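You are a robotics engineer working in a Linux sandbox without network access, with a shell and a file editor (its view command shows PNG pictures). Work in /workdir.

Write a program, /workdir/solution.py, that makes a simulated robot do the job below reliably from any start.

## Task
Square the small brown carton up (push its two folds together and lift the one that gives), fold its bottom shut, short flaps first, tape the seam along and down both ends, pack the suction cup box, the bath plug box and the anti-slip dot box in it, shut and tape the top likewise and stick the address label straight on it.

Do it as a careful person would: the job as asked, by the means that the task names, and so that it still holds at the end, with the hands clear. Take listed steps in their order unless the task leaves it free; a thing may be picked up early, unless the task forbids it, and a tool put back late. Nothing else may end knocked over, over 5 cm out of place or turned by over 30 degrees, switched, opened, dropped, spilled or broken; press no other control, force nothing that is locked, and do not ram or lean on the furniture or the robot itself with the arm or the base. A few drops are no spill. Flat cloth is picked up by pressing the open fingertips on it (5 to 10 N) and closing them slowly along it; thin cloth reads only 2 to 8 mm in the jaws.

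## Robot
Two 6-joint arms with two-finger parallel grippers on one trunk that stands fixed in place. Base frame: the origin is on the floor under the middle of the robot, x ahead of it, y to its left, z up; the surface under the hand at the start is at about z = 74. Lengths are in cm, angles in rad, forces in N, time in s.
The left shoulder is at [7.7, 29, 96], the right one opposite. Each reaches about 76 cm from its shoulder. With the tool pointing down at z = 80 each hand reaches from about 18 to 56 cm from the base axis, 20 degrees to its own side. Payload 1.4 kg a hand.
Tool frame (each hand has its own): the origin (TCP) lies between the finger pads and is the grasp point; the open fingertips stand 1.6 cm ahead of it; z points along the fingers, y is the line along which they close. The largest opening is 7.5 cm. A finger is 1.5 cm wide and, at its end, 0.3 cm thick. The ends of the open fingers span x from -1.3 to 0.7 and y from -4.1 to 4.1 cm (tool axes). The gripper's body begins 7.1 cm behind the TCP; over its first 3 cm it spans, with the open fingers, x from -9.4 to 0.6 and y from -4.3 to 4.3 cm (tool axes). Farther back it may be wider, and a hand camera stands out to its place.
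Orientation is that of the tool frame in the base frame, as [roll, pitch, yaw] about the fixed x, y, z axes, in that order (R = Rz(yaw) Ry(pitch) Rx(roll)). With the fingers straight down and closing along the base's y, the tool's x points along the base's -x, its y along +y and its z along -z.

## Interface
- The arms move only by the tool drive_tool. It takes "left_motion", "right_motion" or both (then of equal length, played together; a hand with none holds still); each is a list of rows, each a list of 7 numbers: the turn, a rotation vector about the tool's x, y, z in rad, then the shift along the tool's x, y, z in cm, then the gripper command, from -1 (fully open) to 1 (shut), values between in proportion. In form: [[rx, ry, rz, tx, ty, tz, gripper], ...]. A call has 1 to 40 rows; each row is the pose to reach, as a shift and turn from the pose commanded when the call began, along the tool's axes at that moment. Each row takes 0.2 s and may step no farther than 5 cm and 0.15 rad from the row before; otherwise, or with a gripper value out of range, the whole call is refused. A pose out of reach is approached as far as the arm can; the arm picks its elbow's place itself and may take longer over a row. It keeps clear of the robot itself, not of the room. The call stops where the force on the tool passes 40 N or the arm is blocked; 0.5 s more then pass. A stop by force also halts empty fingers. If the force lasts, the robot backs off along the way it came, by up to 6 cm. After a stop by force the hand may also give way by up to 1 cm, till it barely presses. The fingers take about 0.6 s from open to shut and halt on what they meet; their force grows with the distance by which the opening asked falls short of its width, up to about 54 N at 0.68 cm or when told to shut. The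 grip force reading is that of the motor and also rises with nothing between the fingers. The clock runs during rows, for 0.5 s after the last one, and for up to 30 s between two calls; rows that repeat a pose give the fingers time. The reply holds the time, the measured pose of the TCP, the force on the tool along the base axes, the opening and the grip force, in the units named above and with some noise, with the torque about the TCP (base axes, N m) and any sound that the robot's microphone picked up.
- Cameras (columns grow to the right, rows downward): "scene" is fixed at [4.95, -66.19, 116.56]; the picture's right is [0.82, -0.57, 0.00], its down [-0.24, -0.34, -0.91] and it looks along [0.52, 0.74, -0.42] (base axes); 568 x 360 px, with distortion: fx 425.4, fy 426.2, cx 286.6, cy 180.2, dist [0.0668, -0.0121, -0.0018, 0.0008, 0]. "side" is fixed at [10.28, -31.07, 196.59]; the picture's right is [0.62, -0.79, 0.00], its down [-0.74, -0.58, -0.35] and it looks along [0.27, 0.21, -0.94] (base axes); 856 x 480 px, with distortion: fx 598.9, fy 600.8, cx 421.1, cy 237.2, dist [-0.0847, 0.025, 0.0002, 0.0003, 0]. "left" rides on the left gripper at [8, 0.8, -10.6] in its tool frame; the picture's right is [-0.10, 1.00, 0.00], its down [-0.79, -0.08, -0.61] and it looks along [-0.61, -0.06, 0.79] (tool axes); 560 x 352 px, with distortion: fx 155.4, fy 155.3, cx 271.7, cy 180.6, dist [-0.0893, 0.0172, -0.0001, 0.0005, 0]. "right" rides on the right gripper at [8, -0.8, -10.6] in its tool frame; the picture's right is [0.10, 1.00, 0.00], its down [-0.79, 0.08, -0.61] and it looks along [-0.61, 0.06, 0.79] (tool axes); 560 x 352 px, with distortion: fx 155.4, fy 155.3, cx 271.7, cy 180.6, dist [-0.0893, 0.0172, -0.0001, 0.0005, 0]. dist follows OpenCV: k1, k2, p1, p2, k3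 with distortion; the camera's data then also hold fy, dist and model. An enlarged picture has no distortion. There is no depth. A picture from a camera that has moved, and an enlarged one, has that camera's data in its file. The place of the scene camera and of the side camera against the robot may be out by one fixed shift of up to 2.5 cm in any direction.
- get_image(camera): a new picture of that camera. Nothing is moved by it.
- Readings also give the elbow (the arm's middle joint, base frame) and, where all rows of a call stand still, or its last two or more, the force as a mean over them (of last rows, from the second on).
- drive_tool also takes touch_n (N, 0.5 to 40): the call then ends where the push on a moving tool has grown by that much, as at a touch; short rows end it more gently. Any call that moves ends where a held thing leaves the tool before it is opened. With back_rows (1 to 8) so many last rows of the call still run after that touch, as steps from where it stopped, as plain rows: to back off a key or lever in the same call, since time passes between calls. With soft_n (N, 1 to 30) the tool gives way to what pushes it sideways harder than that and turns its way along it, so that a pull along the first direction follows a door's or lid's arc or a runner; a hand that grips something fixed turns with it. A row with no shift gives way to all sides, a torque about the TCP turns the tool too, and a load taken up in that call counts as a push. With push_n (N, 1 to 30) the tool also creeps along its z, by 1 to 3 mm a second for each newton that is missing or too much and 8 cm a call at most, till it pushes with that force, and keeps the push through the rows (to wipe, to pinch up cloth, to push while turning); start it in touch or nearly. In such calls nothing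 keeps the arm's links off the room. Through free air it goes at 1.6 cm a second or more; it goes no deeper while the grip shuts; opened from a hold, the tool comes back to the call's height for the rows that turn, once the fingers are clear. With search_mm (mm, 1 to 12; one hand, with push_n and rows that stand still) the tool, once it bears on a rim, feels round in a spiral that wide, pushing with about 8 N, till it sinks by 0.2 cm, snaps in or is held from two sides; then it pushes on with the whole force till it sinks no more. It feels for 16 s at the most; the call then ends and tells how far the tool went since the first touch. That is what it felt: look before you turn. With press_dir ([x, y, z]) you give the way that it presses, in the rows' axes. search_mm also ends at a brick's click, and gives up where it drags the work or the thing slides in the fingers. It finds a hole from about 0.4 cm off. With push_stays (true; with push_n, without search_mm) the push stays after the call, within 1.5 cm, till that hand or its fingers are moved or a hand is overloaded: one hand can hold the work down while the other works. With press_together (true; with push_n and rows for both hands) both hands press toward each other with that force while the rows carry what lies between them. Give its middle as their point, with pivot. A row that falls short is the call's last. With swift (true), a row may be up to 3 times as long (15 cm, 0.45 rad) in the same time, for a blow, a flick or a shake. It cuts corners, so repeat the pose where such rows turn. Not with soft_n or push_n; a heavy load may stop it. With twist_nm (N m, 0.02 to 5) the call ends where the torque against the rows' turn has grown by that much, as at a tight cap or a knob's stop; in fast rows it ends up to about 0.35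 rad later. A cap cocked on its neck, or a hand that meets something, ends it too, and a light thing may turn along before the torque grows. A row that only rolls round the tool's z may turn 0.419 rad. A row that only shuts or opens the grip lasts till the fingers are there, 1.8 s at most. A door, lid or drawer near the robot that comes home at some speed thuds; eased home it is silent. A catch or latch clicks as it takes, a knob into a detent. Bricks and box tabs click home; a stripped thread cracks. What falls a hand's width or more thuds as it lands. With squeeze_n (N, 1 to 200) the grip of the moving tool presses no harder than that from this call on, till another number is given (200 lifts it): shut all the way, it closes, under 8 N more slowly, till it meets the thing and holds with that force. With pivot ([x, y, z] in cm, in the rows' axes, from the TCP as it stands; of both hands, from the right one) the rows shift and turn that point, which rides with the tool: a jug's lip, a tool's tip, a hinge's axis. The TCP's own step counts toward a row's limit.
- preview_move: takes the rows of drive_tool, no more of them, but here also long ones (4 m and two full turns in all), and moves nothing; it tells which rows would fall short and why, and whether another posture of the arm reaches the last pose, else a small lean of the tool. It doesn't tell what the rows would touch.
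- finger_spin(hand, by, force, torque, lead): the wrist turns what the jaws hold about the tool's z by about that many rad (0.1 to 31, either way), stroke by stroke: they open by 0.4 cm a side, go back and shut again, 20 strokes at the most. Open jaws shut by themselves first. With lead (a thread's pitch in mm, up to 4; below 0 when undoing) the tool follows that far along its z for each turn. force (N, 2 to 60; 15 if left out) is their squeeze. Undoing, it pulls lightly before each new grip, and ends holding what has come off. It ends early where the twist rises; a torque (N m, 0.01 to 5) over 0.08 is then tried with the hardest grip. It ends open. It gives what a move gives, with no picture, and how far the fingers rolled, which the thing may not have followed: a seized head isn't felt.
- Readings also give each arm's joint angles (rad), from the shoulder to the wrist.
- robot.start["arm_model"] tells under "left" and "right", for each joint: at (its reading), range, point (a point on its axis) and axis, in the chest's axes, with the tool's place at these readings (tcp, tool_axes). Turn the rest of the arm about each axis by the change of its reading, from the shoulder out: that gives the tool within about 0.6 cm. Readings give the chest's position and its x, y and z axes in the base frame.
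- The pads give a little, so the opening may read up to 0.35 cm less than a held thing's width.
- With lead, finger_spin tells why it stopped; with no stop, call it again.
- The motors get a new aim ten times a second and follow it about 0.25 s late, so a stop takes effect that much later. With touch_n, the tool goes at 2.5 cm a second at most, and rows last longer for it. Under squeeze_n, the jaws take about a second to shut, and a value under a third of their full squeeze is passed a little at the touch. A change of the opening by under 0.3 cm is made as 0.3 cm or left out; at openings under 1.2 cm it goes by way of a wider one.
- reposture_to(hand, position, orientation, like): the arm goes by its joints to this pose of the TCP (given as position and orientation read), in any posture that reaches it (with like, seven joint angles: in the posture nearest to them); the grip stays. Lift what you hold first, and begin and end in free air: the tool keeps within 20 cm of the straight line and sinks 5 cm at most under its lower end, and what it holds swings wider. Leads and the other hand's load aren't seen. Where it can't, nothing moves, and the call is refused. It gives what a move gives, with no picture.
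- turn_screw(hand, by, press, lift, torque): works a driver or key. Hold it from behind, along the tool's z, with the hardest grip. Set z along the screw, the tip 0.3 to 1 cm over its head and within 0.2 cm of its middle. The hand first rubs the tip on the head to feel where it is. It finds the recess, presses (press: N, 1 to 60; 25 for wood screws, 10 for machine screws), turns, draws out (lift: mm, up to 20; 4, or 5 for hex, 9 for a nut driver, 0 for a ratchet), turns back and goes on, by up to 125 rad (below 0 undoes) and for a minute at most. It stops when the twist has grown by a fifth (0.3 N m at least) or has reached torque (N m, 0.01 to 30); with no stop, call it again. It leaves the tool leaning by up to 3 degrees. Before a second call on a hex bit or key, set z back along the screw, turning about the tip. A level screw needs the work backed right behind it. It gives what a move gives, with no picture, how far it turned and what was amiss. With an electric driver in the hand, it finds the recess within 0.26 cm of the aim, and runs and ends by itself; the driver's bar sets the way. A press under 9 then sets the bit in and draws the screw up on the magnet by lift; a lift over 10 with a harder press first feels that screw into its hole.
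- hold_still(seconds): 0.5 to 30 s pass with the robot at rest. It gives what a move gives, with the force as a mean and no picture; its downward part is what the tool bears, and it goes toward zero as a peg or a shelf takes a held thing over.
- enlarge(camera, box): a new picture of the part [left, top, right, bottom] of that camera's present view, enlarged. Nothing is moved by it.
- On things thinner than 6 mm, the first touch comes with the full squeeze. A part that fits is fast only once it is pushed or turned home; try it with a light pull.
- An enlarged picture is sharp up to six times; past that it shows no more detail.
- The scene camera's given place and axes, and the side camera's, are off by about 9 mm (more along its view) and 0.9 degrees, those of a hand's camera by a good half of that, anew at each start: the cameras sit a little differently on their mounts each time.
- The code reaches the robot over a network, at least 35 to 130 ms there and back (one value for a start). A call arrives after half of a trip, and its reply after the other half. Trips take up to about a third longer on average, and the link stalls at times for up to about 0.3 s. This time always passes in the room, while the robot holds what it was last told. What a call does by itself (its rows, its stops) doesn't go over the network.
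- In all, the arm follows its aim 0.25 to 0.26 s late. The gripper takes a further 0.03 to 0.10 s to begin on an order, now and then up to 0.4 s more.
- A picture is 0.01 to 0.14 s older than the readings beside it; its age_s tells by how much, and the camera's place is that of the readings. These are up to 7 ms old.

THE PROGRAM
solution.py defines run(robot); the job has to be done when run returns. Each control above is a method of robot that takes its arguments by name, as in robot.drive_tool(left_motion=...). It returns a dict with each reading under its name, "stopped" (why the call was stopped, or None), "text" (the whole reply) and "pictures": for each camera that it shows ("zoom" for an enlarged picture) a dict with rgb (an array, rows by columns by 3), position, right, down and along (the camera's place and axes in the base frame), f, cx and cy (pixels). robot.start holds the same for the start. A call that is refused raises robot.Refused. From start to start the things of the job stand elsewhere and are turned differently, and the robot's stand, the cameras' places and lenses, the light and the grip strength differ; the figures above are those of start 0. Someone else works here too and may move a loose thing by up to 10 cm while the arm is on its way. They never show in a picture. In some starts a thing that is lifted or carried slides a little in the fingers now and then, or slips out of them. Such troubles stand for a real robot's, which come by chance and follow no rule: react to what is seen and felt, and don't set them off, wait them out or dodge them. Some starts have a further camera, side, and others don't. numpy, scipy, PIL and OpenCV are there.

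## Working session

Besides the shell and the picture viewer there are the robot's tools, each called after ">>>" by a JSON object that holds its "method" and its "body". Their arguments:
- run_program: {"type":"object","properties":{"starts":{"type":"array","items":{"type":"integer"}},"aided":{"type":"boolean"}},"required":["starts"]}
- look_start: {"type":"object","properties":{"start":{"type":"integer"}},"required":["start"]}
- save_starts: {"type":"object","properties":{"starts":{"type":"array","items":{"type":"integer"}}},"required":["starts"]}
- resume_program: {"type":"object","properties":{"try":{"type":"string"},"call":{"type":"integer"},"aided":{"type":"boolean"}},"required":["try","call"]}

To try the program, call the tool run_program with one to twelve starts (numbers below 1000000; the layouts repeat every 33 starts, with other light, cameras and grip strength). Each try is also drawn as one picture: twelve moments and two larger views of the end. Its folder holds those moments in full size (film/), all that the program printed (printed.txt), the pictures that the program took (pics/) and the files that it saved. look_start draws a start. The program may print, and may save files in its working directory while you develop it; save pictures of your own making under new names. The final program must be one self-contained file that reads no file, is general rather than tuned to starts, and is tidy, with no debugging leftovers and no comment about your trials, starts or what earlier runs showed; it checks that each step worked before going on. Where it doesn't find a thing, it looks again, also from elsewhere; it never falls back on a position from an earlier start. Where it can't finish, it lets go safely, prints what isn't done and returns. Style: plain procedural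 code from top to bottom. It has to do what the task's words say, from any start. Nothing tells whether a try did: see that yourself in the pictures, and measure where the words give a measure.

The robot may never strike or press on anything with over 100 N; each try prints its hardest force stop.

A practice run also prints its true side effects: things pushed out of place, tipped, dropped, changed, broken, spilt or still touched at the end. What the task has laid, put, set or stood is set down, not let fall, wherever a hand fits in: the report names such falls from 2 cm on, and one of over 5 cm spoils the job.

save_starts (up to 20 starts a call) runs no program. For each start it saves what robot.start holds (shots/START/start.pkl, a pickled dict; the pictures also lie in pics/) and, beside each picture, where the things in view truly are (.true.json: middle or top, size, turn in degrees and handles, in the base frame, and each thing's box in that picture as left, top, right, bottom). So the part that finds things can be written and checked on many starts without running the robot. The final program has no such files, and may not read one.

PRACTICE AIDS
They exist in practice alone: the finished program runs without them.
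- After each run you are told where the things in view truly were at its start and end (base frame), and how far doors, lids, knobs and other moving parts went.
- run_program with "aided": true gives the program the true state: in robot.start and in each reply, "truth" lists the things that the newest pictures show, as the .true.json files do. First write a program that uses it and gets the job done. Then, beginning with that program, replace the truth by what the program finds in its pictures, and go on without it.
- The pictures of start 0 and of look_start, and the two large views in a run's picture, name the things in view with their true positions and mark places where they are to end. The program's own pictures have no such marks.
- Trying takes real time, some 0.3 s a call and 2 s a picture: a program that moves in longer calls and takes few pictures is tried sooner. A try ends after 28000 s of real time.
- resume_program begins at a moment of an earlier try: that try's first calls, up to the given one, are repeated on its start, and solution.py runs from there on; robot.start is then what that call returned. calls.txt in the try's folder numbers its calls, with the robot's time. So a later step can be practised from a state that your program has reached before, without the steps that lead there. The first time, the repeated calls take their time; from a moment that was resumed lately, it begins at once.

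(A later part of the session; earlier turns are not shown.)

```bash
cd /workdir && cat src/38_square.py src/37_hold.py
```

```text
# ---------------------------------------------------------------- squaring up
# The floor frame lies under the middle of the lying carton's lower wall, with y toward the left fold.

WING = vec(-3.8, 0, -2.1)  # a point on the fingers' slanting edge
SLIDE = 14.0  # the left hand goes so far to the right while the right fold is lifted
SLID = 11.0  # and the lower wall so far


def floor_frame(place, theta):
    return on_table(place) @ frame(None, (0, WIDE / 2 * cos(theta), 0))


def on_fold(F, hold, y, z, lean):
    """The shut fingers with their flat side toward a fold."""
    sign, slant = hold
    return F @ tool((-1, y, z), (sin(slant), sin(lean) * cos(slant), -cos(lean) * cos(slant)), (sign, 0, 0), TIP)


def hook(F, hold, theta, off=(0, 0, 0)):
    """The right fingers' slanting edge on the carton's upper right corner."""
    lean, slant = np.interp(theta, (50, 80, 100), (20, 0, -12)), hold[1]
    corner = vec(0, -LONG / 2 - CARD - WIDE * cos(theta), 0.6 + WIDE * sin(theta))
    return F @ tool(corner + off, (sin(slant), sin(lean) * cos(slant), -cos(lean) * cos(slant)), (0, -1, 0), WING)


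def squaring_poses(work, hand, F, hold):
    """The poses that bound what a hand does in one of the works of squaring up."""
    push = F[:3, 1] * 25
    if hand == "left" and work == "bend":
        return [on_fold(F, hold, y, z, -50) for y, z in ((11.4, 0), (20, 4), (28, 6))]
    if hand == "left":
        return [on_fold(F, hold, 13, 5, -35), on_fold(F, hold, 13, 0, -42), bearing(hand, on_fold(F, hold, 12, 0, -35), -push), on_fold(F, hold, 11 - SLIDE, 0, -42)]
    if work == "bend":
        return [hook(F, hold, 45, (0, -3, 0)), hook(F, hold, 70, (0, -1.5, 1)), hook(F, hold, 100), hook(F, hold, 140)]
    return [on_fold(F, hold, -28, 0, 0), bearing(hand, on_fold(F, hold, -26, 0, 0), push), on_fold(F, hold, -23, 14, 0), on_fold(F, hold, -37, 9, 0)]


def plan_squaring(work, F):
    """The room to spare for a work and the best hold of each hand."""
    far, found = fixtures("table"), {}
    for hand in HANDS:
        liked, best = 17 * (work == "bend" and hand == "right"), (-99.0,)
        for hold in sorted(product((-1, 1), range(-30, 41, 5)), key=lambda hold: abs(hold[1] - liked)):
            if 1.5 - abs(hold[1] - liked) / 50 > best[0]:
                spare = min(1.5, *[margin(hand, T, far) for T in squaring_poses(work, hand, F, hold)])
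                best = max(best, (spare - abs(hold[1] - liked) / 50, spare, hold))
        found[hand] = best
    return min(spare for _, spare, _ in found.values()), {hand: hold for hand, (_, _, hold) in found.items()}


def squaring_place():
    """The nearest place where the flat carton can well be squared and stood up."""
    here, others, next_places, best = numbers_of("carton")[PLACE], fixtures("table"), work_places([closing_room]), (-99.0,)
    for off in sorted(product(range(-15, 10, 3), range(-12, 28, 3), range(-30, 31, 10)), key=lambda off: np.linalg.norm(off / vec(1, 1, 3))):
        place, cost = here + off, np.linalg.norm(off / vec(1, 1, 3)) / 25 + 0.45 * any(off)
        F = floor_frame(place, 2)
        square = vec(*at(F, (0, -SLID, 0))[:2], place[2])
        tests = (lambda: min(over_table(at(F, ((0, 13, 0), (0, -28, 0)))).min() - 6, over_table(place) - 9) / 2,
                 lambda: carton_clearance(resting(place, LYING, 2), 2, others) + 0.5 * (1 + (not any(off))), lambda: plan_squaring("lift", F)[0],
                 lambda: plan_squaring("bend", on_table(square))[0], lambda: pinch_room(resting(square, LYING, 90), next_places) - 0.4)
        spare = 1.2
        for test in tests:
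            if spare - cost > best[0]:
                spare = min(spare, test())
        if spare - cost > best[0]:
            best = spare - cost, place
            S["dev"] = spare  #DEV
    log("! squaring place", here.round(), best[1].round(), float(S["dev"]))  #DEV
    return best[1]


def drag_carton(robot, place):
    """Press the fingertips of both hands on the flat carton and slide it to a place."""
    here, far, presses, above = numbers_of("carton")[PLACE].copy(), fixtures("table"), {}, 3.5 + WIDE * sin(carton()[1])

    def pressing(press, t, height=0.0):
        return tip_at(at(on_table(here + (place - here) * t, height), press[0]), press[1])

    for hand in HANDS:
        options = [((x, y * np.sign(ARM_BASE[hand][1]), 1.2), R) for x in (0, -8, 8) for y in (13, 8) for R in leanings(45)]
        presses[hand] = max(options, key=lambda press: min(1.5, *[margin(hand, pressing(press, t), far) for t in (0, 1)]) - press[1][2, 2] + abs(press[0][1]) / 10 - abs(press[0][0]) / 40)
    log("! drag", *[np.r_[p[0][:2], p[1][:, 2].round(1)] for p in presses.values()])  #DEV
    clear_away(robot, [bulk(resting(here + (place - here) * t, LYING, 2), 2) for t in (0.3, 0.65, 1)])
    travel_both(robot, {hand: pressing(presses[hand], 0, above) for hand in HANDS}, dict.fromkeys(HANDS, SHUT))
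    confirm(robot, "carton")
    paths = []
    for hand, press in presses.items():
        pull = 3 * unit(pressing(press, 1, 1e-6)[:3, 3] - pressing(press, 0)[:3, 3])
        paths.append([pressing(press, 0)] + [bearing(hand, pressing(press, t), pull * (t > 0) - UP * 9) for t in np.linspace(0, 1.1, 12)] + [pressing(press, 1.1, above)])
    move_both(robot, *paths, cm=1.2)
    unmoved, numbers_of("carton")[PLACE] = numbers_of("carton").copy(), place
    look(robot, "carton", [unmoved])


def lift_fold(robot):
    """Push the flat carton's folds together and lift the right one as it gives."""
    F = floor_frame(numbers_of("carton"), carton()[1])
    spare, holds = plan_squaring("lift", F)
    log("! lifting", float(spare), holds)  #DEV
    if spare < -0.5:
        raise Failed("the carton's folds are out of reach")
    clear_away(robot, cubes(balls("left", on_fold(F, holds["left"], 13, 0, -35))))
    travel_both(robot, {"left": on_fold(F, holds["left"], 13, 5, -35), "right": on_fold(F, holds["right"], -28, 5, 0)}, dict.fromkeys(HANDS, SHUT))
    confirm(robot, "carton")
    F = floor_frame(numbers_of("carton"), carton()[1]) @ frame(None, (0, 0.8, 0))

    def pushing(theta, force, slide=0, left=-35, right=0):
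        """The left fingers stand on the table as a stop until they slide."""
        y, z = -LONG / 2 - WIDE * cos(theta) - slide, WIDE * sin(theta)
        _, inward, up = force * unit((0, LONG + WIDE * cos(theta), z))
        return (bearing("left", on_fold(F, holds["left"], LONG / 2 + 0.4 - slide, 0, left), -F[:3, 1] * inward + (F[:3, 1] * 2.5 - UP * 4) * (not slide) - UP * 0.7),
                bearing("right", on_fold(F, holds["right"], y - 0.7, max(0, z - 1.2), right), F[:3, 1] * inward - UP * (up if theta else 2)))

    def push(*keys):
        """Gives the distance between the fingertips."""
        if move_both(robot, *zip(*[pushing(*key) for key in keys]), cm=0.8, rad=0.04)["stopped"]:
            raise Failed("the hands were stopped on the folds")
        carton_state(robot, "push %s span %.2f" % (keys[-1][:2], np.linalg.norm(at(S["pose"]["left"], TIP) - at(S["pose"]["right"], TIP))))  #DEV
        return np.linalg.norm(at(S["pose"]["left"], TIP) - at(S["pose"]["right"], TIP))

    move_both(robot, [on_fold(F, holds["left"], 11.6, 0.5, -35), pushing(0, 2.5)[0]], [on_fold(F, holds["right"], -28.5, z, 0) for z in (0.5, -0.5)], cm=1.5)
    flat = push((0, 3), (0, 3), (0, 8), (12, 10)) + WIDE * (1 - cos(carton()[1]))
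    for left in (-35, -42, -30) if flat > LONG + WIDE - 1.5 else ():
        push((12, 25, 0, left, -12), (13, 25, 0, left, 3), (18, 25, 0, left, -8))
        if push((24, 17), (30, 13), (36, 10)) < flat - 0.6:
            push((42, 9, 0, -48), (45, 9, 0.1, -48), (60, 7, 7.5, -48), (75, 6, 11, -48), (90, 5, SLIDE, -48), (100, 5, SLIDE, -48))
            wait(robot, 3)
            push((85, 1, SLIDE, -48), (70, 0, SLIDE, -48), (55, -1, SLIDE, -48), (45, -3, SLIDE, -48))
            break
        push((12, 10))
    else:
        move_both(robot, [on_fold(F, holds["left"], 13, 2, -35)], [on_fold(F, holds["right"], -28.5, 1, 0)], cm=1.0)
    unopened = numbers_of("carton").copy()
    numbers_of("carton")[[0, 1, THETA]] = *at(F, (0, -SLID - WIDE / 2 * cos(47), 0))[:2], 47
    look(robot, "carton", [unopened])


def bend_over(robot):
    """Push the opened carton well past square, so that it springs back to about square."""
    theta = carton()[1]
    F = floor_frame(numbers_of("carton"), theta)
    spare, holds = plan_squaring("bend", F)
    left, right = holds["left"], holds["right"]
    log("! bend", float(spare), left, right)  #DEV

    def push(*angles):
        forces = [F[:3, 1] * np.interp(a, (50, 95, 110), (1, 2.5, 1)) - UP * np.interp(a, (50, 85, 100, 120, 150), (0, 1, 7, 6, 4)) for a in angles]
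        move(robot, "right", *[bearing("right", hook(F, right, a), force, WING) for a, force in zip(angles, forces)], cm=0.9)
        carton_state(robot, "hook %d" % angles[-1])  #DEV

    travel(robot, "left", on_fold(F, left, 13, 1, -50), SHUT)
    travel(robot, "right", hook(F, right, theta, (0, -3, 2)), SHUT)
    stop = bearing("left", on_fold(F, left, 11.4, 0, -50), -F[:3, 1] - UP * 3)
    move_both(robot, [on_fold(F, left, 11.8, 0.2, -50), stop], [hook(F, right, theta, (0, -3, 0)), hook(F, right, theta)], cm=1)
    push(*np.linspace(theta, 102, 10))
    move(robot, "left", on_fold(F, left, 20, 4, -50), on_fold(F, left, 28, 6, -50))
    push(*range(106, 143, 4))
    wait(robot, 2)
    move(robot, "right", *[hook(F, right, a, vec(0, -1.5, 1) * min(1, (140 - a) / 60)) for a in range(140, 69, -5)], cm=0.9)
    numbers_of("carton")[[0, 1, THETA]] = *F[:2, 3], 86
    look(robot, "carton", [carton_but(THETA, 60)])


def square_up(robot):
    look(robot, "carton")
    for _ in range(3 if carton()[1] < 30 else 0):
        place = squaring_place()
        if np.allclose(place, numbers_of("carton")[PLACE]):
            break
        drag_carton(robot, place)
    if carton()[1] < 30:
        lift_fold(robot)
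    for _ in range(2):
        if 30 <= carton()[1] < 80:
            bend_over(robot)
    if abs(carton()[1] - 90) > 16:
        raise Failed("the carton does not stay square")
# ---------------------------------------------------------------- picking up and setting down
# A grip is the tool's pose in the frame of a thing's foot.


def handling(name):
    """A thing's width between the fingers, the squeeze for it, its weight and its outline as balls in the frame of its foot."""
    if name == "gun":
        return HANDLE_WIDE, 200, GUN_WEIGHT, GUN_BALLS
    long, wide, high = GOODS[name][1]
    return wide, 12, 0.4, np.array([(x * (long - high) / 2, y * (wide - high) / 2, high / 2, 0.6 * high) for x in (-1, -0.5, 0, 0.5, 1) for y in (-1, 1)])


def outline(name, F):
    B = handling(name)[3]
    return np.column_stack([at(F, B[:, :3]), B[:, 3]])


def opening(name):
    return min(7.5, handling(name)[0] + 4)


def grip_room(hand, name, place, grip, far):
    """The room to spare for taking a thing from a place or setting it down there."""
    T = on_table(place) @ grip
    if slack(hand, T) < 0:
        return -9.0
    return min(2.0, *[margin(hand, pose, far, None, opening(name)) for pose in (shifted(T, UP), shifted(T, -T[:3, 2] * 5), shifted(T, UP * 5))])


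def carrying(hand, F, force=(0, 0, 0), point=(0, 0, 0)):
    """The pose to command so that a held thing's foot stands at F and a point of it pushes with a force."""
    T, lift = F @ grip_of(hand), UP * handling(S["held"][hand]["name"])[2]
    return bearing(hand, T, force + lift, at(inv(T) @ F, point), cross(F[:3, :3] @ (CENTRE_OF_WEIGHT - point), lift) / 100)


def take(robot, hand, name, grip):
    """Pick a thing up."""
    (width, squeeze, _, _), T = handling(name), on_table(numbers_of(name)) @ grip
    make_way(robot, hand, T)
    travel(robot, hand, shifted(T, -T[:3, 2] * 5), gap_command(opening(name)))
    confirm(robot, name)
    F = on_table(numbers_of(name))
    move(robot, hand, F @ grip @ frame(None, (0, 0, -4)))
    settle(robot, hand, F @ grip)
    set_grip(robot, hand, SHUT, 6, squeeze_n=squeeze)
    state(robot, "gripped", [hand])  #DEV
    if abs(S["gap"][hand] - width) > 0.8:
        set_grip(robot, hand, gap_command(opening(name)), squeeze_n=200)
        raise Failed("the fingers missed the %s" % name)
    grip = frame(grip[:3, :3], at(inv(F), S["pose"][hand][:3, 3]) * vec(1, 0, 1) + grip[:3, 3] * vec(0, 1, 0))
    S["held"][hand] = dict(S["things"].pop(name), name=name, grip=grip)
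    S["load"][hand] = outline(name, inv(grip))
    move(robot, hand, carrying(hand, F), carrying(hand, shifted(F, UP * 4)))


def lost(hand):
    return S["gap"][hand] < handling(S["held"][hand]["name"])[0] - 1


def grip_of(hand):
    if lost(hand):
        raise Failed("the %s slipped from the fingers" % S["held"][hand]["name"])
    return S["held"][hand]["grip"]


def see_grip(robot, hand):
    """See how a held thing sits in the fingers."""
    held, load = S["held"][hand], S["load"].pop(hand)
    views = [snapshot(robot, camera) for camera in S["cameras"] if camera != other(hand)]
    views = [dict(view, hidden=arms_in(view)) for view in views]
    S["load"][hand] = load
    T, parts = S["pose"][hand], [(inv(grip_of(hand)) @ inv(on_table(np.zeros(3))) @ P, half, kind) for P, half, kind in held["shape"](np.zeros(3))]
    best_fit(views, "in hand", lambda numbers: [(T @ nudge(numbers) @ P, half, kind) for P, half, kind in parts], [(0, np.zeros(6))], (0.7, 4, 0.7, 0.7, 0.05, 0.7))
    keep_look(robot, "in hand", views, hand)  #DEV
    seen = S["things"].pop("in hand")
    if seen["share"] > 0.4:
        held["grip"] = held["grip"] @ inv(nudge(seen["numbers"]))


def release(robot, hand, gap):
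    """Open the fingers; what they held counts as lying on the table under them."""
    held = S["held"].pop(hand)
    F = S["pose"][hand] @ inv(held["grip"])
    add_thing(held["name"], held["shape"], (*F[:2, 3], yaw_of(F[:3, 0])))
    del S["load"][hand]
    set_grip(robot, hand, gap_command(gap), squeeze_n=200)


def set_down(robot, hand, place):
    make_way(robot, hand, on_table(place) @ grip_of(hand))
    travel(robot, hand, carrying(hand, on_table(place, 4)))
    move(robot, hand, carrying(hand, on_table(place, 0.5)), on_table(place) @ grip_of(hand), cm=1.2)
    release(robot, hand, opening(S["held"][hand]["name"]))
    move(robot, hand, S["aim"][hand] @ frame(None, (0, 0, -5)))


def shift(robot, name, grips, places):
    """Move a thing to the best of some places, which come with a liking each; grips come with a hand and a liking each."""
    far, best = room(name), (-9.0,)
    places = sorted(places, key=lambda pair: -pair[1])[:400]
    for hand, grip, bonus in sorted(grips, key=lambda option: -option[2]):
        start = grip_room(hand, name, numbers_of(name), grip, far)
        for place, liking in places:
            if start > 0 and start + liking + bonus > best[0]:
                spare = min(start, grip_room(hand, name, place, grip, far))
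                if spare > 0 and spare + liking + bonus > best[0]:
                    best = spare + liking + bonus, hand, grip, place
                    S["dev"] = "spare %.1f bonus %.1f" % (spare, bonus)  #DEV
    if len(best) == 1:
        raise Failed("the %s is out of reach" % name)
    _, hand, grip, place = best
    log("! shift", name, hand, S["dev"], numbers_of(name).round(), place.round())  #DEV
    take(robot, hand, name, grip)
    set_down(robot, hand, place)
    look(robot, name)


def box_grip(name, sign, along, lean, tilt):
    """Tool pose across a box."""
    height = GOODS[name][1][2] - 0.2 - abs(lean) / 90
    return frame(turn((1, 0, 0), tilt), (sign * along, 0, height)) @ tool((0, 0, 0), (sign * sin(lean), 0, -cos(lean)), (sign, 0, 0))


def pass_box(robot, name, liking):
    """Move a box to the free place that a function likes best; where that gives nothing, the box must not lie."""
    far, places = room(name, "table"), []
    for x, y in product(range(14, 66, 3), range(-58, 60, 3)):
        for place in [vec(x, y, yaw) for yaw in range(0, 180, 30) if over_table((x, y, 0)) > 4.5]:
            worth = distances(outline(name, on_table(place)), far).min() > 2 and liking(place)
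            places += [(place + (0, 0, half_turn), worth) for half_turn in (0, 180) if worth]
    keys = product(HANDS, (1, -1), (0, 15, -15, 30, -30, -45, -60), (0, 15, -15, 25, -25))
    shift(robot, name, [(hand, box_grip(name, sign, 0, lean, tilt), -abs(lean) / 60 - abs(tilt) / 12) for hand, sign, lean, tilt in keys], places)


def clear_away(robot, blocks):
    """Move the boxes out of some blocks."""
    zone = packed(blocks)

    def clearance(name, place):
        return distances(outline(name, on_table(place)), zone).min()

    def liking(name, place):
        return clearance(name, place) > 2.5 and 5 + min(clearance(name, place), 8) / 8 - np.hypot(*(place - numbers_of(name))[:2]) / 25

    for name in sorted((name for name in GOODS if name in S["things"]), key=lambda name: -clearance(name, numbers_of(name))):
        if clearance(name, numbers_of(name)) < 1:
            look(robot, name)
            pass_box(robot, name, lambda place: liking(name, place))
```

```bash
cd /workdir && cat src/20_clear.py src/35_survey.py
```

```text
# ---------------------------------------------------------------- keeping clear
# A hand and its arm are a set of balls (x, y, z, radius); the things of the room are blocks (pose, half sizes).

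FINGER_BALLS = np.repeat([  # y is counted outward from the pad
    (-0.4, 0.1, 1.35, 0.25), (0.35, 0.1, 1.35, 0.25), (0.2, 0.3, -1.0, 0.4), (-2.0, 0.25, -0.5, 0.4),
    (-3.7, 0.45, -2.6, 0.5), (-0.1, 0.7, -3.3, 0.7), (-5.5, 0.7, -4.0, 0.7), (-8.5, 0.9, -5.3, 0.9),
    (-0.5, 1.1, -5.4, 1.1), (-3.5, 1.1, -5.2, 1.1)], 2, axis=0)
FINGER_SIDES = np.tile((1, -1), len(FINGER_BALLS) // 2)
BODY_BALLS = np.array([(x, y, -8.5, 2.0) for x in (-1.3, -4.4, -7.5) for y in (-2.4, 0, 2.4)]
                      + [(-4.4, 0, z, 3.1) for z in (-11.5, -14, -16.5, -19)]
                      + [(0.5, 0, -11.7, 1.0), (3, 0, -11.7, 1.0), (5.5, 0, -11.7, 1.0), (8.4, 0, -11.4, 2.3)])
LINK_BALLS = np.array([(0, 0, 0.5, 0.5, 0, 3.6), (0, 0, 0.4, 0.2, 0.4, 3.0)]  # shares of the arm's five points, and radius
                      + [(0, 0, 0, 0.6, 0.4, 3.1), (0, 0, 0, 0.3, 0.7, 3.1), (0, 0, -0.2, 0.33, 0.87, 1.6)]
                      + [(0, 1 - t, t, 0, 0, 4.0) for t in np.linspace(0, 1, 7)] + [(t, 1 - t, 0, 0, 0, 4.2) for t in (0.2, 0.38)])
TIPS, FINGERS = 8, len(FINGER_BALLS)  # so many of a hand's first balls are its fingertips and its fingers
ROBOT_BLOCKS = [(frame(None, (0, 0, 70)), vec(15.5, 42, 20)), (frame(None, (-8, 0, 110)), vec(5, 5, 40)), (frame(None, (-4, 0, 160)), vec(12, 13, 20)),
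                (frame(None, (6, 30, 95)), vec(6.5, 5.5, 6.5)), (frame(None, (6, -30, 95)), vec(6.5, 5.5, 6.5))]


def packed(blocks):
    return np.array([b[0][:3, :3] for b in blocks]), np.array([b[0][:3, 3] for b in blocks]), np.array([b[1] for b in blocks])


def room(*left_out):
    """All that a hand must keep clear of, but for the named things; blocks without a colour stand in for a thing of many parts."""
    things = [parts_of(name) for name in S["things"] if name not in left_out]
    return packed(ROBOT_BLOCKS + [part for parts in things for part in [part for part in parts if not part[2]] or parts])


def fixtures(*left_out):
    """The room without the things that can be moved out of the way."""
    return room("carton", *GOODS, *left_out)


def cubes(B):
    """Blocks round those balls that are near the table."""
    return [block(frame(None, ball[:3]), [2 * ball[3]] * 3) for ball in B if ball[2] - ball[3] < TABLE + 5]


def balls_at(hand, q, gap, load=None):
    T, points = arm_chain(hand, q)
    own = np.vstack([FINGER_BALLS, BODY_BALLS] + ([] if load is None else [load]))
    own[:FINGERS, 1] = (own[:FINGERS, 1] + gap / 2) * FINGER_SIDES
    own[:, :3] = at(T, own[:, :3])
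    return np.vstack([own, np.column_stack([LINK_BALLS[:, :5] @ np.array(points), LINK_BALLS[:, 5]])])


def balls(hand, T, gap=0.0, load=None):
    """Balls of a hand, its load and its arm in the base frame."""
    return balls_at(hand, reached(hand, T), gap, load)


def distances(B, blocks):
    """Distance of each ball from the nearest of the packed blocks."""
    R, p, half = blocks
    d = np.abs(R.transpose(0, 2, 1) @ (B[:, :3].T - p[:, :, None])) - half[:, :, None]
    return (np.sqrt((np.maximum(d, 0) ** 2).sum(axis=1)) + np.minimum(d.max(axis=1), 0)).min(axis=0) - B[:, 3]


def between(A, B):
    """Least distance between two sets of balls."""
    return float((np.linalg.norm(A[:, None, :3] - B[None, :, :3], axis=2) - A[:, None, 3] - B[None, :, 3]).min())


def margin(hand, T, far, near=None, gap=0.0, touching=TIPS, load=None):
    """Room to spare at a pose in cm, where 0.1 rad to a joint's limit counts as 1 cm. The first balls may touch `near`."""
    spare = 10 * slack(hand, T)
    if spare < 0:
        return spare - 2
    B = balls(hand, T, gap, load)
    spare = min(spare, distances(B, far).min())
    return spare if near is None else min(spare, distances(B[touching:], near).min())


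def leanings(most, rolls=range(0, 360, 30)):
    """Orientations of a tool that points down, leaning by up to `most` degrees."""
    found = []
    for lean in range(0, most + 1, 15):
        for way in range(0, 360, 30 if lean else 360):
            tilt = turn((cos(way), sin(way), 0), lean)
            found += [tilt @ tool((0, 0, 0), -UP, (cos(roll), sin(roll), 0))[:3, :3] for roll in rolls]
    return found


def tip_at(point, R, local=TIP):
    return frame(R, point - R @ local)


def other(hand):
    return HANDS[1 - HANDS.index(hand)]


def standing(hand):
    """Balls of a hand where it is now."""
    return balls(hand, S["pose"][hand], S["gap"][hand], S["load"].get(hand))


def spare_room(B, blocks, partner):
    """Distance of each ball from the blocks and from the other arm's balls."""
    apart_from = (np.linalg.norm(B[:, None, :3] - partner[None, :, :3], axis=2) - partner[:, 3]).min(axis=1) - B[:, 3] - 1
    return np.minimum(distances(B, blocks), apart_from)


def free_way(hand, a, b, ends, gap, blocks, wanted):
    """Whether the straight way between two sets of joint angles keeps clear; less is asked near the tight `ends`."""
    load, partner = S["load"].get(hand), standing(other(hand))
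    marks = [(B, spare_room(B, blocks, partner)) for B in (balls_at(hand, q, gap, load) for q in ends)]
    count = int(np.abs((b - a) * vec(50, 50, 40, 25, 20, 12)).sum() / 2.0) + 1
    for i in sorted(range(1, count + 1), key=lambda i: -(i & -i)):
        B = balls_at(hand, a + (b - a) * i / count, gap, load)
        need = np.min([had - 0.3 + wanted / 20 * np.linalg.norm(B[:, :3] - M[:, :3], axis=1) for M, had in marks], axis=0)
        if (spare_room(B, blocks, partner) < np.minimum(need, wanted)).any():
            return False
    return True


def within_limits(q, spare=0.02):
    return np.clip(q, JOINT_LOW + spare, JOINT_HIGH - spare)


def route(hand, start, goal, gap, blocks, wanted):
    """Joint angles on a free way from one pose to another, if there is one: straight, or else from two random trees."""
    ends = [within_limits(reached(hand, T)) for T in (start, goal)]
    if free_way(hand, *ends, ends, gap, blocks, wanted):
        return ends
    dice = np.random.default_rng(0)
    trees = [[(q, None)] for q in ends]
    low, high = within_limits(vec(-1.6, -0.6, 0.6, -9, -1.3, -9), 0.08), within_limits(vec(1.6, 1.5, 2.7, 9, 1.3, 9), 0.08)
    for step in range(1200):
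        tree, facing = trees[step % 2], trees[1 - step % 2]
        aim = dice.uniform(low, high) if step % 3 == 0 else np.clip(tree[dice.integers(len(tree))][0] + dice.normal(0, 0.3, 6), low, high)
        node = min(tree, key=lambda n: np.abs(n[0] - aim).sum())
        q = node[0] + (aim - node[0]) * min(1.0, dice.uniform(0.1, 0.5) / (np.abs(aim - node[0]).max() + 1e-9))
        if not free_way(hand, node[0], q, ends, gap, blocks, wanted):
            continue
        tree.append((q, node))
        meeting = min(facing, key=lambda n: np.abs(n[0] - q).sum())
        if free_way(hand, q, meeting[0], ends, gap, blocks, wanted):
            halves = [[], []]
            for half, node in zip(halves, (tree[-1], meeting)):
                while node:
                    half.append(node[0])
                    node = node[1]
            way = halves[step % 2][::-1] + halves[1 - step % 2]
            kept = [0]
            while kept[-1] < len(way) - 1:
                i = kept[-1]
                kept.append(next(j for j in range(len(way) - 1, i, -1) if j == i + 1 or free_way(hand, way[i], way[j], ends, gap, blocks, wanted)))
            return [way[i] for i in kept]
    return None


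def withdraw(robot, hand):
    """Take a hand a short way off from what it is near, with its fingers as they are."""
    blocks, partner, gap = room(), standing(other(hand)), S["gap"][hand]
    start = within_limits(reached(hand, S["pose"][hand]))
    steps = np.random.default_rng(0).normal(0, 1, (1000, 6)) * np.linspace(0, 0.3, 1000)[:, None] * vec(0.5, 0.7, 1, 1, 0.6, 0.3)

    def worth(q):
        B = balls_at(hand, q, gap, S["load"].get(hand))
        return min(3.0, spare_room(B, blocks, partner).min()) + B[0, 2] / 20 - np.abs((q - start) * vec(3, 2, 1.5, 1, 1.5, 1)).sum() / 2

    goal = next((q for q in sorted(within_limits(start + steps), key=worth, reverse=True) if free_way(hand, start, q, [start], gap, blocks, 1.5)), start)
    relaxed = S["aim"][hand] if hand in S["held"] else S["pose"][hand]
    drive(robot, {hand: line(S["aim"][hand], relaxed) + joint_path(hand, relaxed, arm_chain(hand, goal)[0], 2.0, 0.1)})


def travel(robot, hand, goal, grip=None, left_out=(), cm=4.0, rad=0.14):
    """Take a hand to a pose through free air."""
    gap = S["gap"][hand] if grip is None else max(S["gap"][hand], (1 - grip) * 3.75)
    way = route(hand, S["aim"][hand], goal, gap, room(*left_out), 2.5) or route(hand, S["aim"][hand], goal, gap, room(*left_out), 0.8)
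    if not way:
        raise Failed("the %s hand finds no free way" % hand)
    poses = [S["aim"][hand]] + [arm_chain(hand, q)[0] for q in way[1:]]
    path = [T for A, B in zip(poses, poses[1:]) for T in joint_path(hand, A, B, cm, rad)]
    reply = drive(robot, {hand: path}, None if grip is None else {hand: grip})
    if apart(S["aim"][hand], poses[-1])[0] > 3.5:
        raise Failed("the %s hand was stopped on its way" % hand)
    return reply


def park(robot, hand, keep_from):
    """Take a hand out of the way of some balls."""
    side, blocks, load = np.sign(ARM_BASE[hand][1]), room(), S["load"].get(hand)
    poses = [tool((x, side * y, z), -UP, (-1, 0, 0)) for z in (99, 104) for y in (33, 27, 40) for x in (30, 25, 20)]
    poses = [T for T in poses if slack(hand, T) > 0.1]
    travel(robot, hand, max(poses, key=lambda T: min(3.0, distances(balls(hand, T, 7.5, load), blocks).min()) + min(15, between(balls(hand, T, 7.5, load), keep_from)) / 5))


def make_way(robot, hand, *poses):
    """Park the other hand if it stands near where this one is to go."""
    B = np.vstack([balls(hand, T, 7.5, S["load"].get(hand)) for T in poses])
    if between(B, standing(other(hand))) < 9:
        park(robot, other(hand), B)


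def travel_both(robot, goals, grips):
    order = sorted(HANDS, key=lambda hand: -between(balls(hand, goals[hand], 7.5), standing(other(hand))))
    make_way(robot, order[0], goals[order[0]])
    for hand in order:
        travel(robot, hand, goals[hand], grips[hand])
# ---------------------------------------------------------------- finding things

TABLE_SIZE = vec(55.2, 123.6)
DRAWINGS = [(22.9, y) for y in (15, 5, -5, -15)] + [(14, y) for y in (15, 5, -5)] + [(5, y) for y in (11.3, 8.7, -8.7, -11.3)]
LOOKOUTS = (((27, 24, 104), (15, 6, -30), 0), ((31, 10, 104), (12, -14, -30), 70), ((39, 20, 104), (10, -8, -30), -70))
CAMERA, GAZE = vec(8, 0, -10.6), unit((-0.25, 0, 1))  # in the tool's frame, where the camera is and where it sees past the fingers
PLACE_SPREAD = (2, 2, 10)
MIRROR = np.diag([1.0, -1.0, 1.0, 1.0])


def top_shape(numbers):
    return [block(on_table(numbers, -0.1), (*TABLE_SIZE, 0.2), "cool grey")]


def table_shape(numbers):
    return [block(on_table(numbers, -10), (300, 300, 20))]


def walls_shape(numbers):
    """The table stands in a corner."""
    return [block(on_table(numbers) @ frame(None, (TABLE_SIZE[0] / 2 + 11.5, 0, 0)), (20, 300, 200)),
            block(on_table(numbers) @ frame(None, (0, TABLE_SIZE[1] / 2 + 11.5, 0)), (300, 20, 200))]


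def leaflet_face(numbers):
    return on_table(numbers) @ frame(turn((0, 1, 0), -61), (-9.65, 0, 0))


def leaflet_shape(numbers):
    return [block(leaflet_face(numbers) @ frame(None, (15.1, 0, -0.15)), (30.2, 42, 0.3), "white")]


def roll_shape(numbers):
    return ring(on_table(numbers, 2.4), 3.8, 5.4, 4.8, "brown") + [block(on_table(numbers, 2.4), (10, 10, 4.8))]


def paper_shape(numbers):
    return [block(on_table(numbers, 1.2), (30, 14, 2.4), "card")]


def over_table(places):
    """How far places lie within the table's edges."""
    return (TABLE_SIZE / 2 - np.abs(at(inv(on_table(numbers_of("table"))), places)[..., :2])).min(axis=-1)


def carton_outline(numbers):
    """One block round the carton, up to its lowest upper flap."""
    corners = np.array([at(T, CORNERS * half) for T, half, _ in carton_shape(numbers)])
    low, high = corners.min(axis=(0, 1)), corners.max(axis=(0, 1))
    if abs(numbers[TILT] - STANDING) < 1:
        high[2] = max(corners[2::3, :, 2].max(axis=1).min(), corners[0, :, 2].max())
    return [block(frame(None, (low + high) / 2), high - low, "card")]


def best_fit(views, name, shape, guesses, spread=PLACE_SPREAD):
    """Fit a thing from each of some guesses, which come with a worth each, and keep the best."""
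    tried, most = [], max(worth for worth, _ in guesses)
    for worth, numbers in guesses:
        if worth >= most - 0.35 * abs(most):
            add_thing(name, shape, numbers)
            fit(views, {name: spread}, (14, 9, 6, 4, 3))
            tried.append(dict(S["things"][name], worth=worth))
    S["things"][name] = max(tried, key=lambda thing: thing["worth"] / 2 + quality(thing))
    return S["things"][name]


def quality(thing):
    return thing["share"] * thing["count"] / (thing["count"] + 20)


def well_seen(name):
    thing = S["things"][name]
    return thing["share"] > (0.55 if name == "carton" else 0.4) and thing["count"] > 25 and thing["doubt"][:2].max() < 0.3


def recognise(views):
    """Find all the things on the table, and with them how the cameras and the arms truly stand."""
    zero, flat = np.zeros(3), vec(0, 0, 0, 2, 0, 0, 0, 0, LYING)
    S.update({"things": {}, "lower flaps": 0})
    flat[:3] = search(views, carton_outline(flat), (42, 0), 40, range(-90, 90, 6))[0][1]
    add_thing("carton", carton_shape, flat)
    fit(views, {"carton": (3, 3, 6, 0, 0, 0, 0, 0, 0)}, (36, 26, 18, 12, 8, 5, 4), True)
    drawings = [block(leaflet_face(zero) @ frame(None, (x, y, 0)), (5.5, 6.5, 0.1), "brown") for x, y in DRAWINGS]
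    best_fit(views, "leaflet", leaflet_shape, search(views, drawings, flat, 50, range(-75, 76, 3))[:1], (1, 1, 2))
    L, yaw = on_table(numbers_of("leaflet")), numbers_of("leaflet")[2]
    best_fit(views, "table", top_shape, search(views, top_shape(zero), at(L, (-17.6, 3, 0)), 2, yaw + np.arange(-4, 5))[:1], (1, 1, 3))
    table = numbers_of("table")
    add_thing("table", table_shape, table)
    add_thing("walls", walls_shape, table)
    wanted = [("paper", paper_shape, range(0, 180, 6)), ("gun", gun_shape, range(0, 360, 6)), ("feeder", feeder_shape, range(-70, 71, 10))]
    wanted += [(name, goods_shape(name), range(0, 180, 15)) for name in GOODS] + [(name, roll_shape, [0]) for name in ("roll", "other roll")]
    for name, shape, yaws in wanted:
        best_fit(views, name, shape, search(views, shape(zero), table, 62, table[2] + np.array(yaws), room("table")))
    spreads = {name: np.r_[PLACE_SPREAD, 0 * thing["numbers"][3:]] for name, thing in S["things"].items() if thing.get("share", 0) > 0.25}
    fit(views, spreads, (20, 14, 9, 6, 4, 3, 3), True)
    for hand in HANDS:
        set_skew(hand, skew_for(hand, *np.split(S["cameras"][hand]["numbers"][6:], [6])))


def snapshot(robot, camera):
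    """A camera's view since the last move."""
    if camera not in S["views"]:
        S["views"][camera] = make_view(camera, note(robot.get_image(camera=camera))["pictures"][camera])
    return S["views"][camera]


def views_of(robot, point):
    """The views of the fixed cameras and of those on the hands that face a point."""
    return [snapshot(robot, camera) for camera in S["cameras"] if camera not in HANDS or unit(at(inv(S["pose"][camera]), point) - CAMERA) @ GAZE > 0.4]


def middle_of(name):
    """The middle of a thing and how far it reaches from there."""
    corners = np.vstack([at(T, CORNERS * half) for T, half, _ in coloured(name)])
    middle = (corners.min(axis=0) + corners.max(axis=0)) / 2
    return middle, np.linalg.norm(corners - middle, axis=1).max()


def peer(robot, hands, name, views):
    """Take the hand that suits best to where its camera sees a thing from a new side, and add that view."""
    (middle, size), blocks, options = middle_of(name), room(), []
    known = [unit(middle - view["T"][:3, 3]) for view in views if np.linalg.norm(middle - view["T"][:3, 3]) < 24 + 1.5 * size]
    for hand, R, distance in product(hands, leanings(60), (17 + size, 22 + 1.4 * size)):
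        T = frame(R, middle - R @ (CAMERA + GAZE * distance))
        if slack(hand, T) > 0.1:
            novelty = min([np.linalg.norm(R @ GAZE - way) for way in known] + [0.8])
            options.append((novelty - 0.08 * np.abs(reached(hand, T) - reached(hand, S["pose"][hand])).sum() - distance / 100, hand, T))
    for _, hand, T in sorted(options, key=lambda option: -option[0]):
        clear = spare_room(balls(hand, T, 7.5), blocks, standing(other(hand))).min() > 4
        if clear and first_hit(at(T, CAMERA), middle[None], room(name))[1][0] > np.linalg.norm(middle - at(T, CAMERA)):
            travel(robot, hand, T)
            return views.append(snapshot(robot, hand))


def survey(robot):
    """Look the table over from above, then its things from nearer by."""
    views = [make_view(camera, picture) for camera, picture in robot.start["pictures"].items()]
    for point, way, roll in LOOKOUTS:
        left = tool(point, way, (-1, 0, -1)) @ frame(turn(UP, roll))
        right = shifted(MIRROR @ left @ MIRROR, (0, -12, 0))
        drive(robot, {hand: joint_path(hand, S["aim"][hand], T) for hand, T in zip(HANDS, (left, right))})
        views += [snapshot(robot, camera) for camera in (HANDS if roll else S["cameras"])]
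    for hand in HANDS:
        seat_camera(hand, views)
    recognise(views)
    for hand, name in (("right", "gun"), ("left", "feeder"), ("left", "carton"), ("left", "bath plug box"), ("right", "carton"), ("right", "gun")):
        peer(robot, [hand], name, views)
    recognise(views)
    S["gun's place"] = numbers_of("gun").copy()
    keep_look(robot, "survey", views)  #DEV


def locate(views, name, believed, reach):
    """Find a thing in the views within reach of where it is believed to be."""
    shape, plain = S["things"][name]["shape"], np.r_[0, 0, 0, believed[3:]]
    if name == "carton":
        loose = 14 if abs(believed[TILT] - STANDING) < 1 else 4
        pattern, yaws, spread = carton_outline(plain), range(-40, 41, 8), (*PLACE_SPREAD, 1 if S["lower flaps"] else 6, *[loose] * 4, 0)
    else:
        pattern, yaws, spread = shape(plain), range(-90, 90, 15) if name in GOODS else range(-60, 61, 6), PLACE_SPREAD
    guesses = [(worth, np.r_[place, believed[3:]]) for worth, place in search(views, pattern, believed, reach, believed[2] + np.array(yaws))[:4]]
    return best_fit(views, name, shape, guesses + [(guesses[0][0], believed)], spread)


def carton_guesses():
    """Other ways in which the carton may have come to be."""
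    if abs(numbers_of("carton")[TILT] - STANDING) < 1:
        flaps = [(0, 0, short, other_short) for short, other_short in product((10, 100), repeat=2)] + [(*long, 105, 105) for long in ((0, 55), (55, 0), (55, 55), (90, 90))]
        return [carton_but(FLAPS, angles) for angles in flaps] + [carton_but(TILT, LYING)]
    return [carton_but(THETA, theta) for theta in (2, 25, 50, 75) if not S["lower flaps"]] + [carton_but(TILT, tilt) for tilt in (STANDING, LYING, UPSIDE_DOWN)[:2 + (S["lower flaps"] > 0)]]


def look(robot, name, others=(), free=HANDS):
    """See where a thing is now, if need be from elsewhere with the free hands; it may also be as other sets of numbers say."""
    before = S["things"][name]
    views = views_of(robot, middle_of(name)[0])
    for reach in (13, 14, 20, 30, 45):
        found = [locate(views, name, numbers, reach) for numbers in (before["numbers"], *others)]
        S["things"][name] = max(found, key=lambda thing: quality(thing) + 0.03 * (thing is found[0]))
        keep_look(robot, name, views, before, found)  #DEV
        if well_seen(name):
            return
        S["things"][name] = before
        if not free:
            return
        others = carton_guesses() if name == "carton" and reach > 13 else others
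        peer(robot, [hand for hand in free if hand not in S["load"]], name, views)
    raise Failed("the %s is not to be seen" % name)


def confirm(robot, name):
    """Make sure that a thing has stayed where the hands are about to take it."""
    aims, before = dict(S["aim"]), numbers_of(name)
    look(robot, name)
    if np.linalg.norm((numbers_of(name) - before)[PLACE] * vec(1, 1, middle_of(name)[1] / 60)) > 1.5:
        raise Failed("the %s was moved" % name)
    if any(S["aim"][hand] is not aims[hand] for hand in HANDS):
        travel_both(robot, aims, S["grip"])


def shows(robot, kind, points):
    """How far the cameras that can see some points agree on their colour."""
    seen = []
    for view in views_of(robot, points.mean(axis=0)):
        colours, shown = colours_at(view, project(view, points))
        shown &= first_hit(view["T"][:3, 3], points, packed([part for name in S["things"] for part in coloured(name)]))[1] > np.linalg.norm(points - view["T"][:3, 3], axis=1) - 1
        if shown.sum() > len(points) / 3:
            seen.append(likeness(colours[shown], kind).mean())
    log("  shows", kind, np.round(seen, 2))  #DEV
    return np.mean(seen) if seen else np.nan
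```

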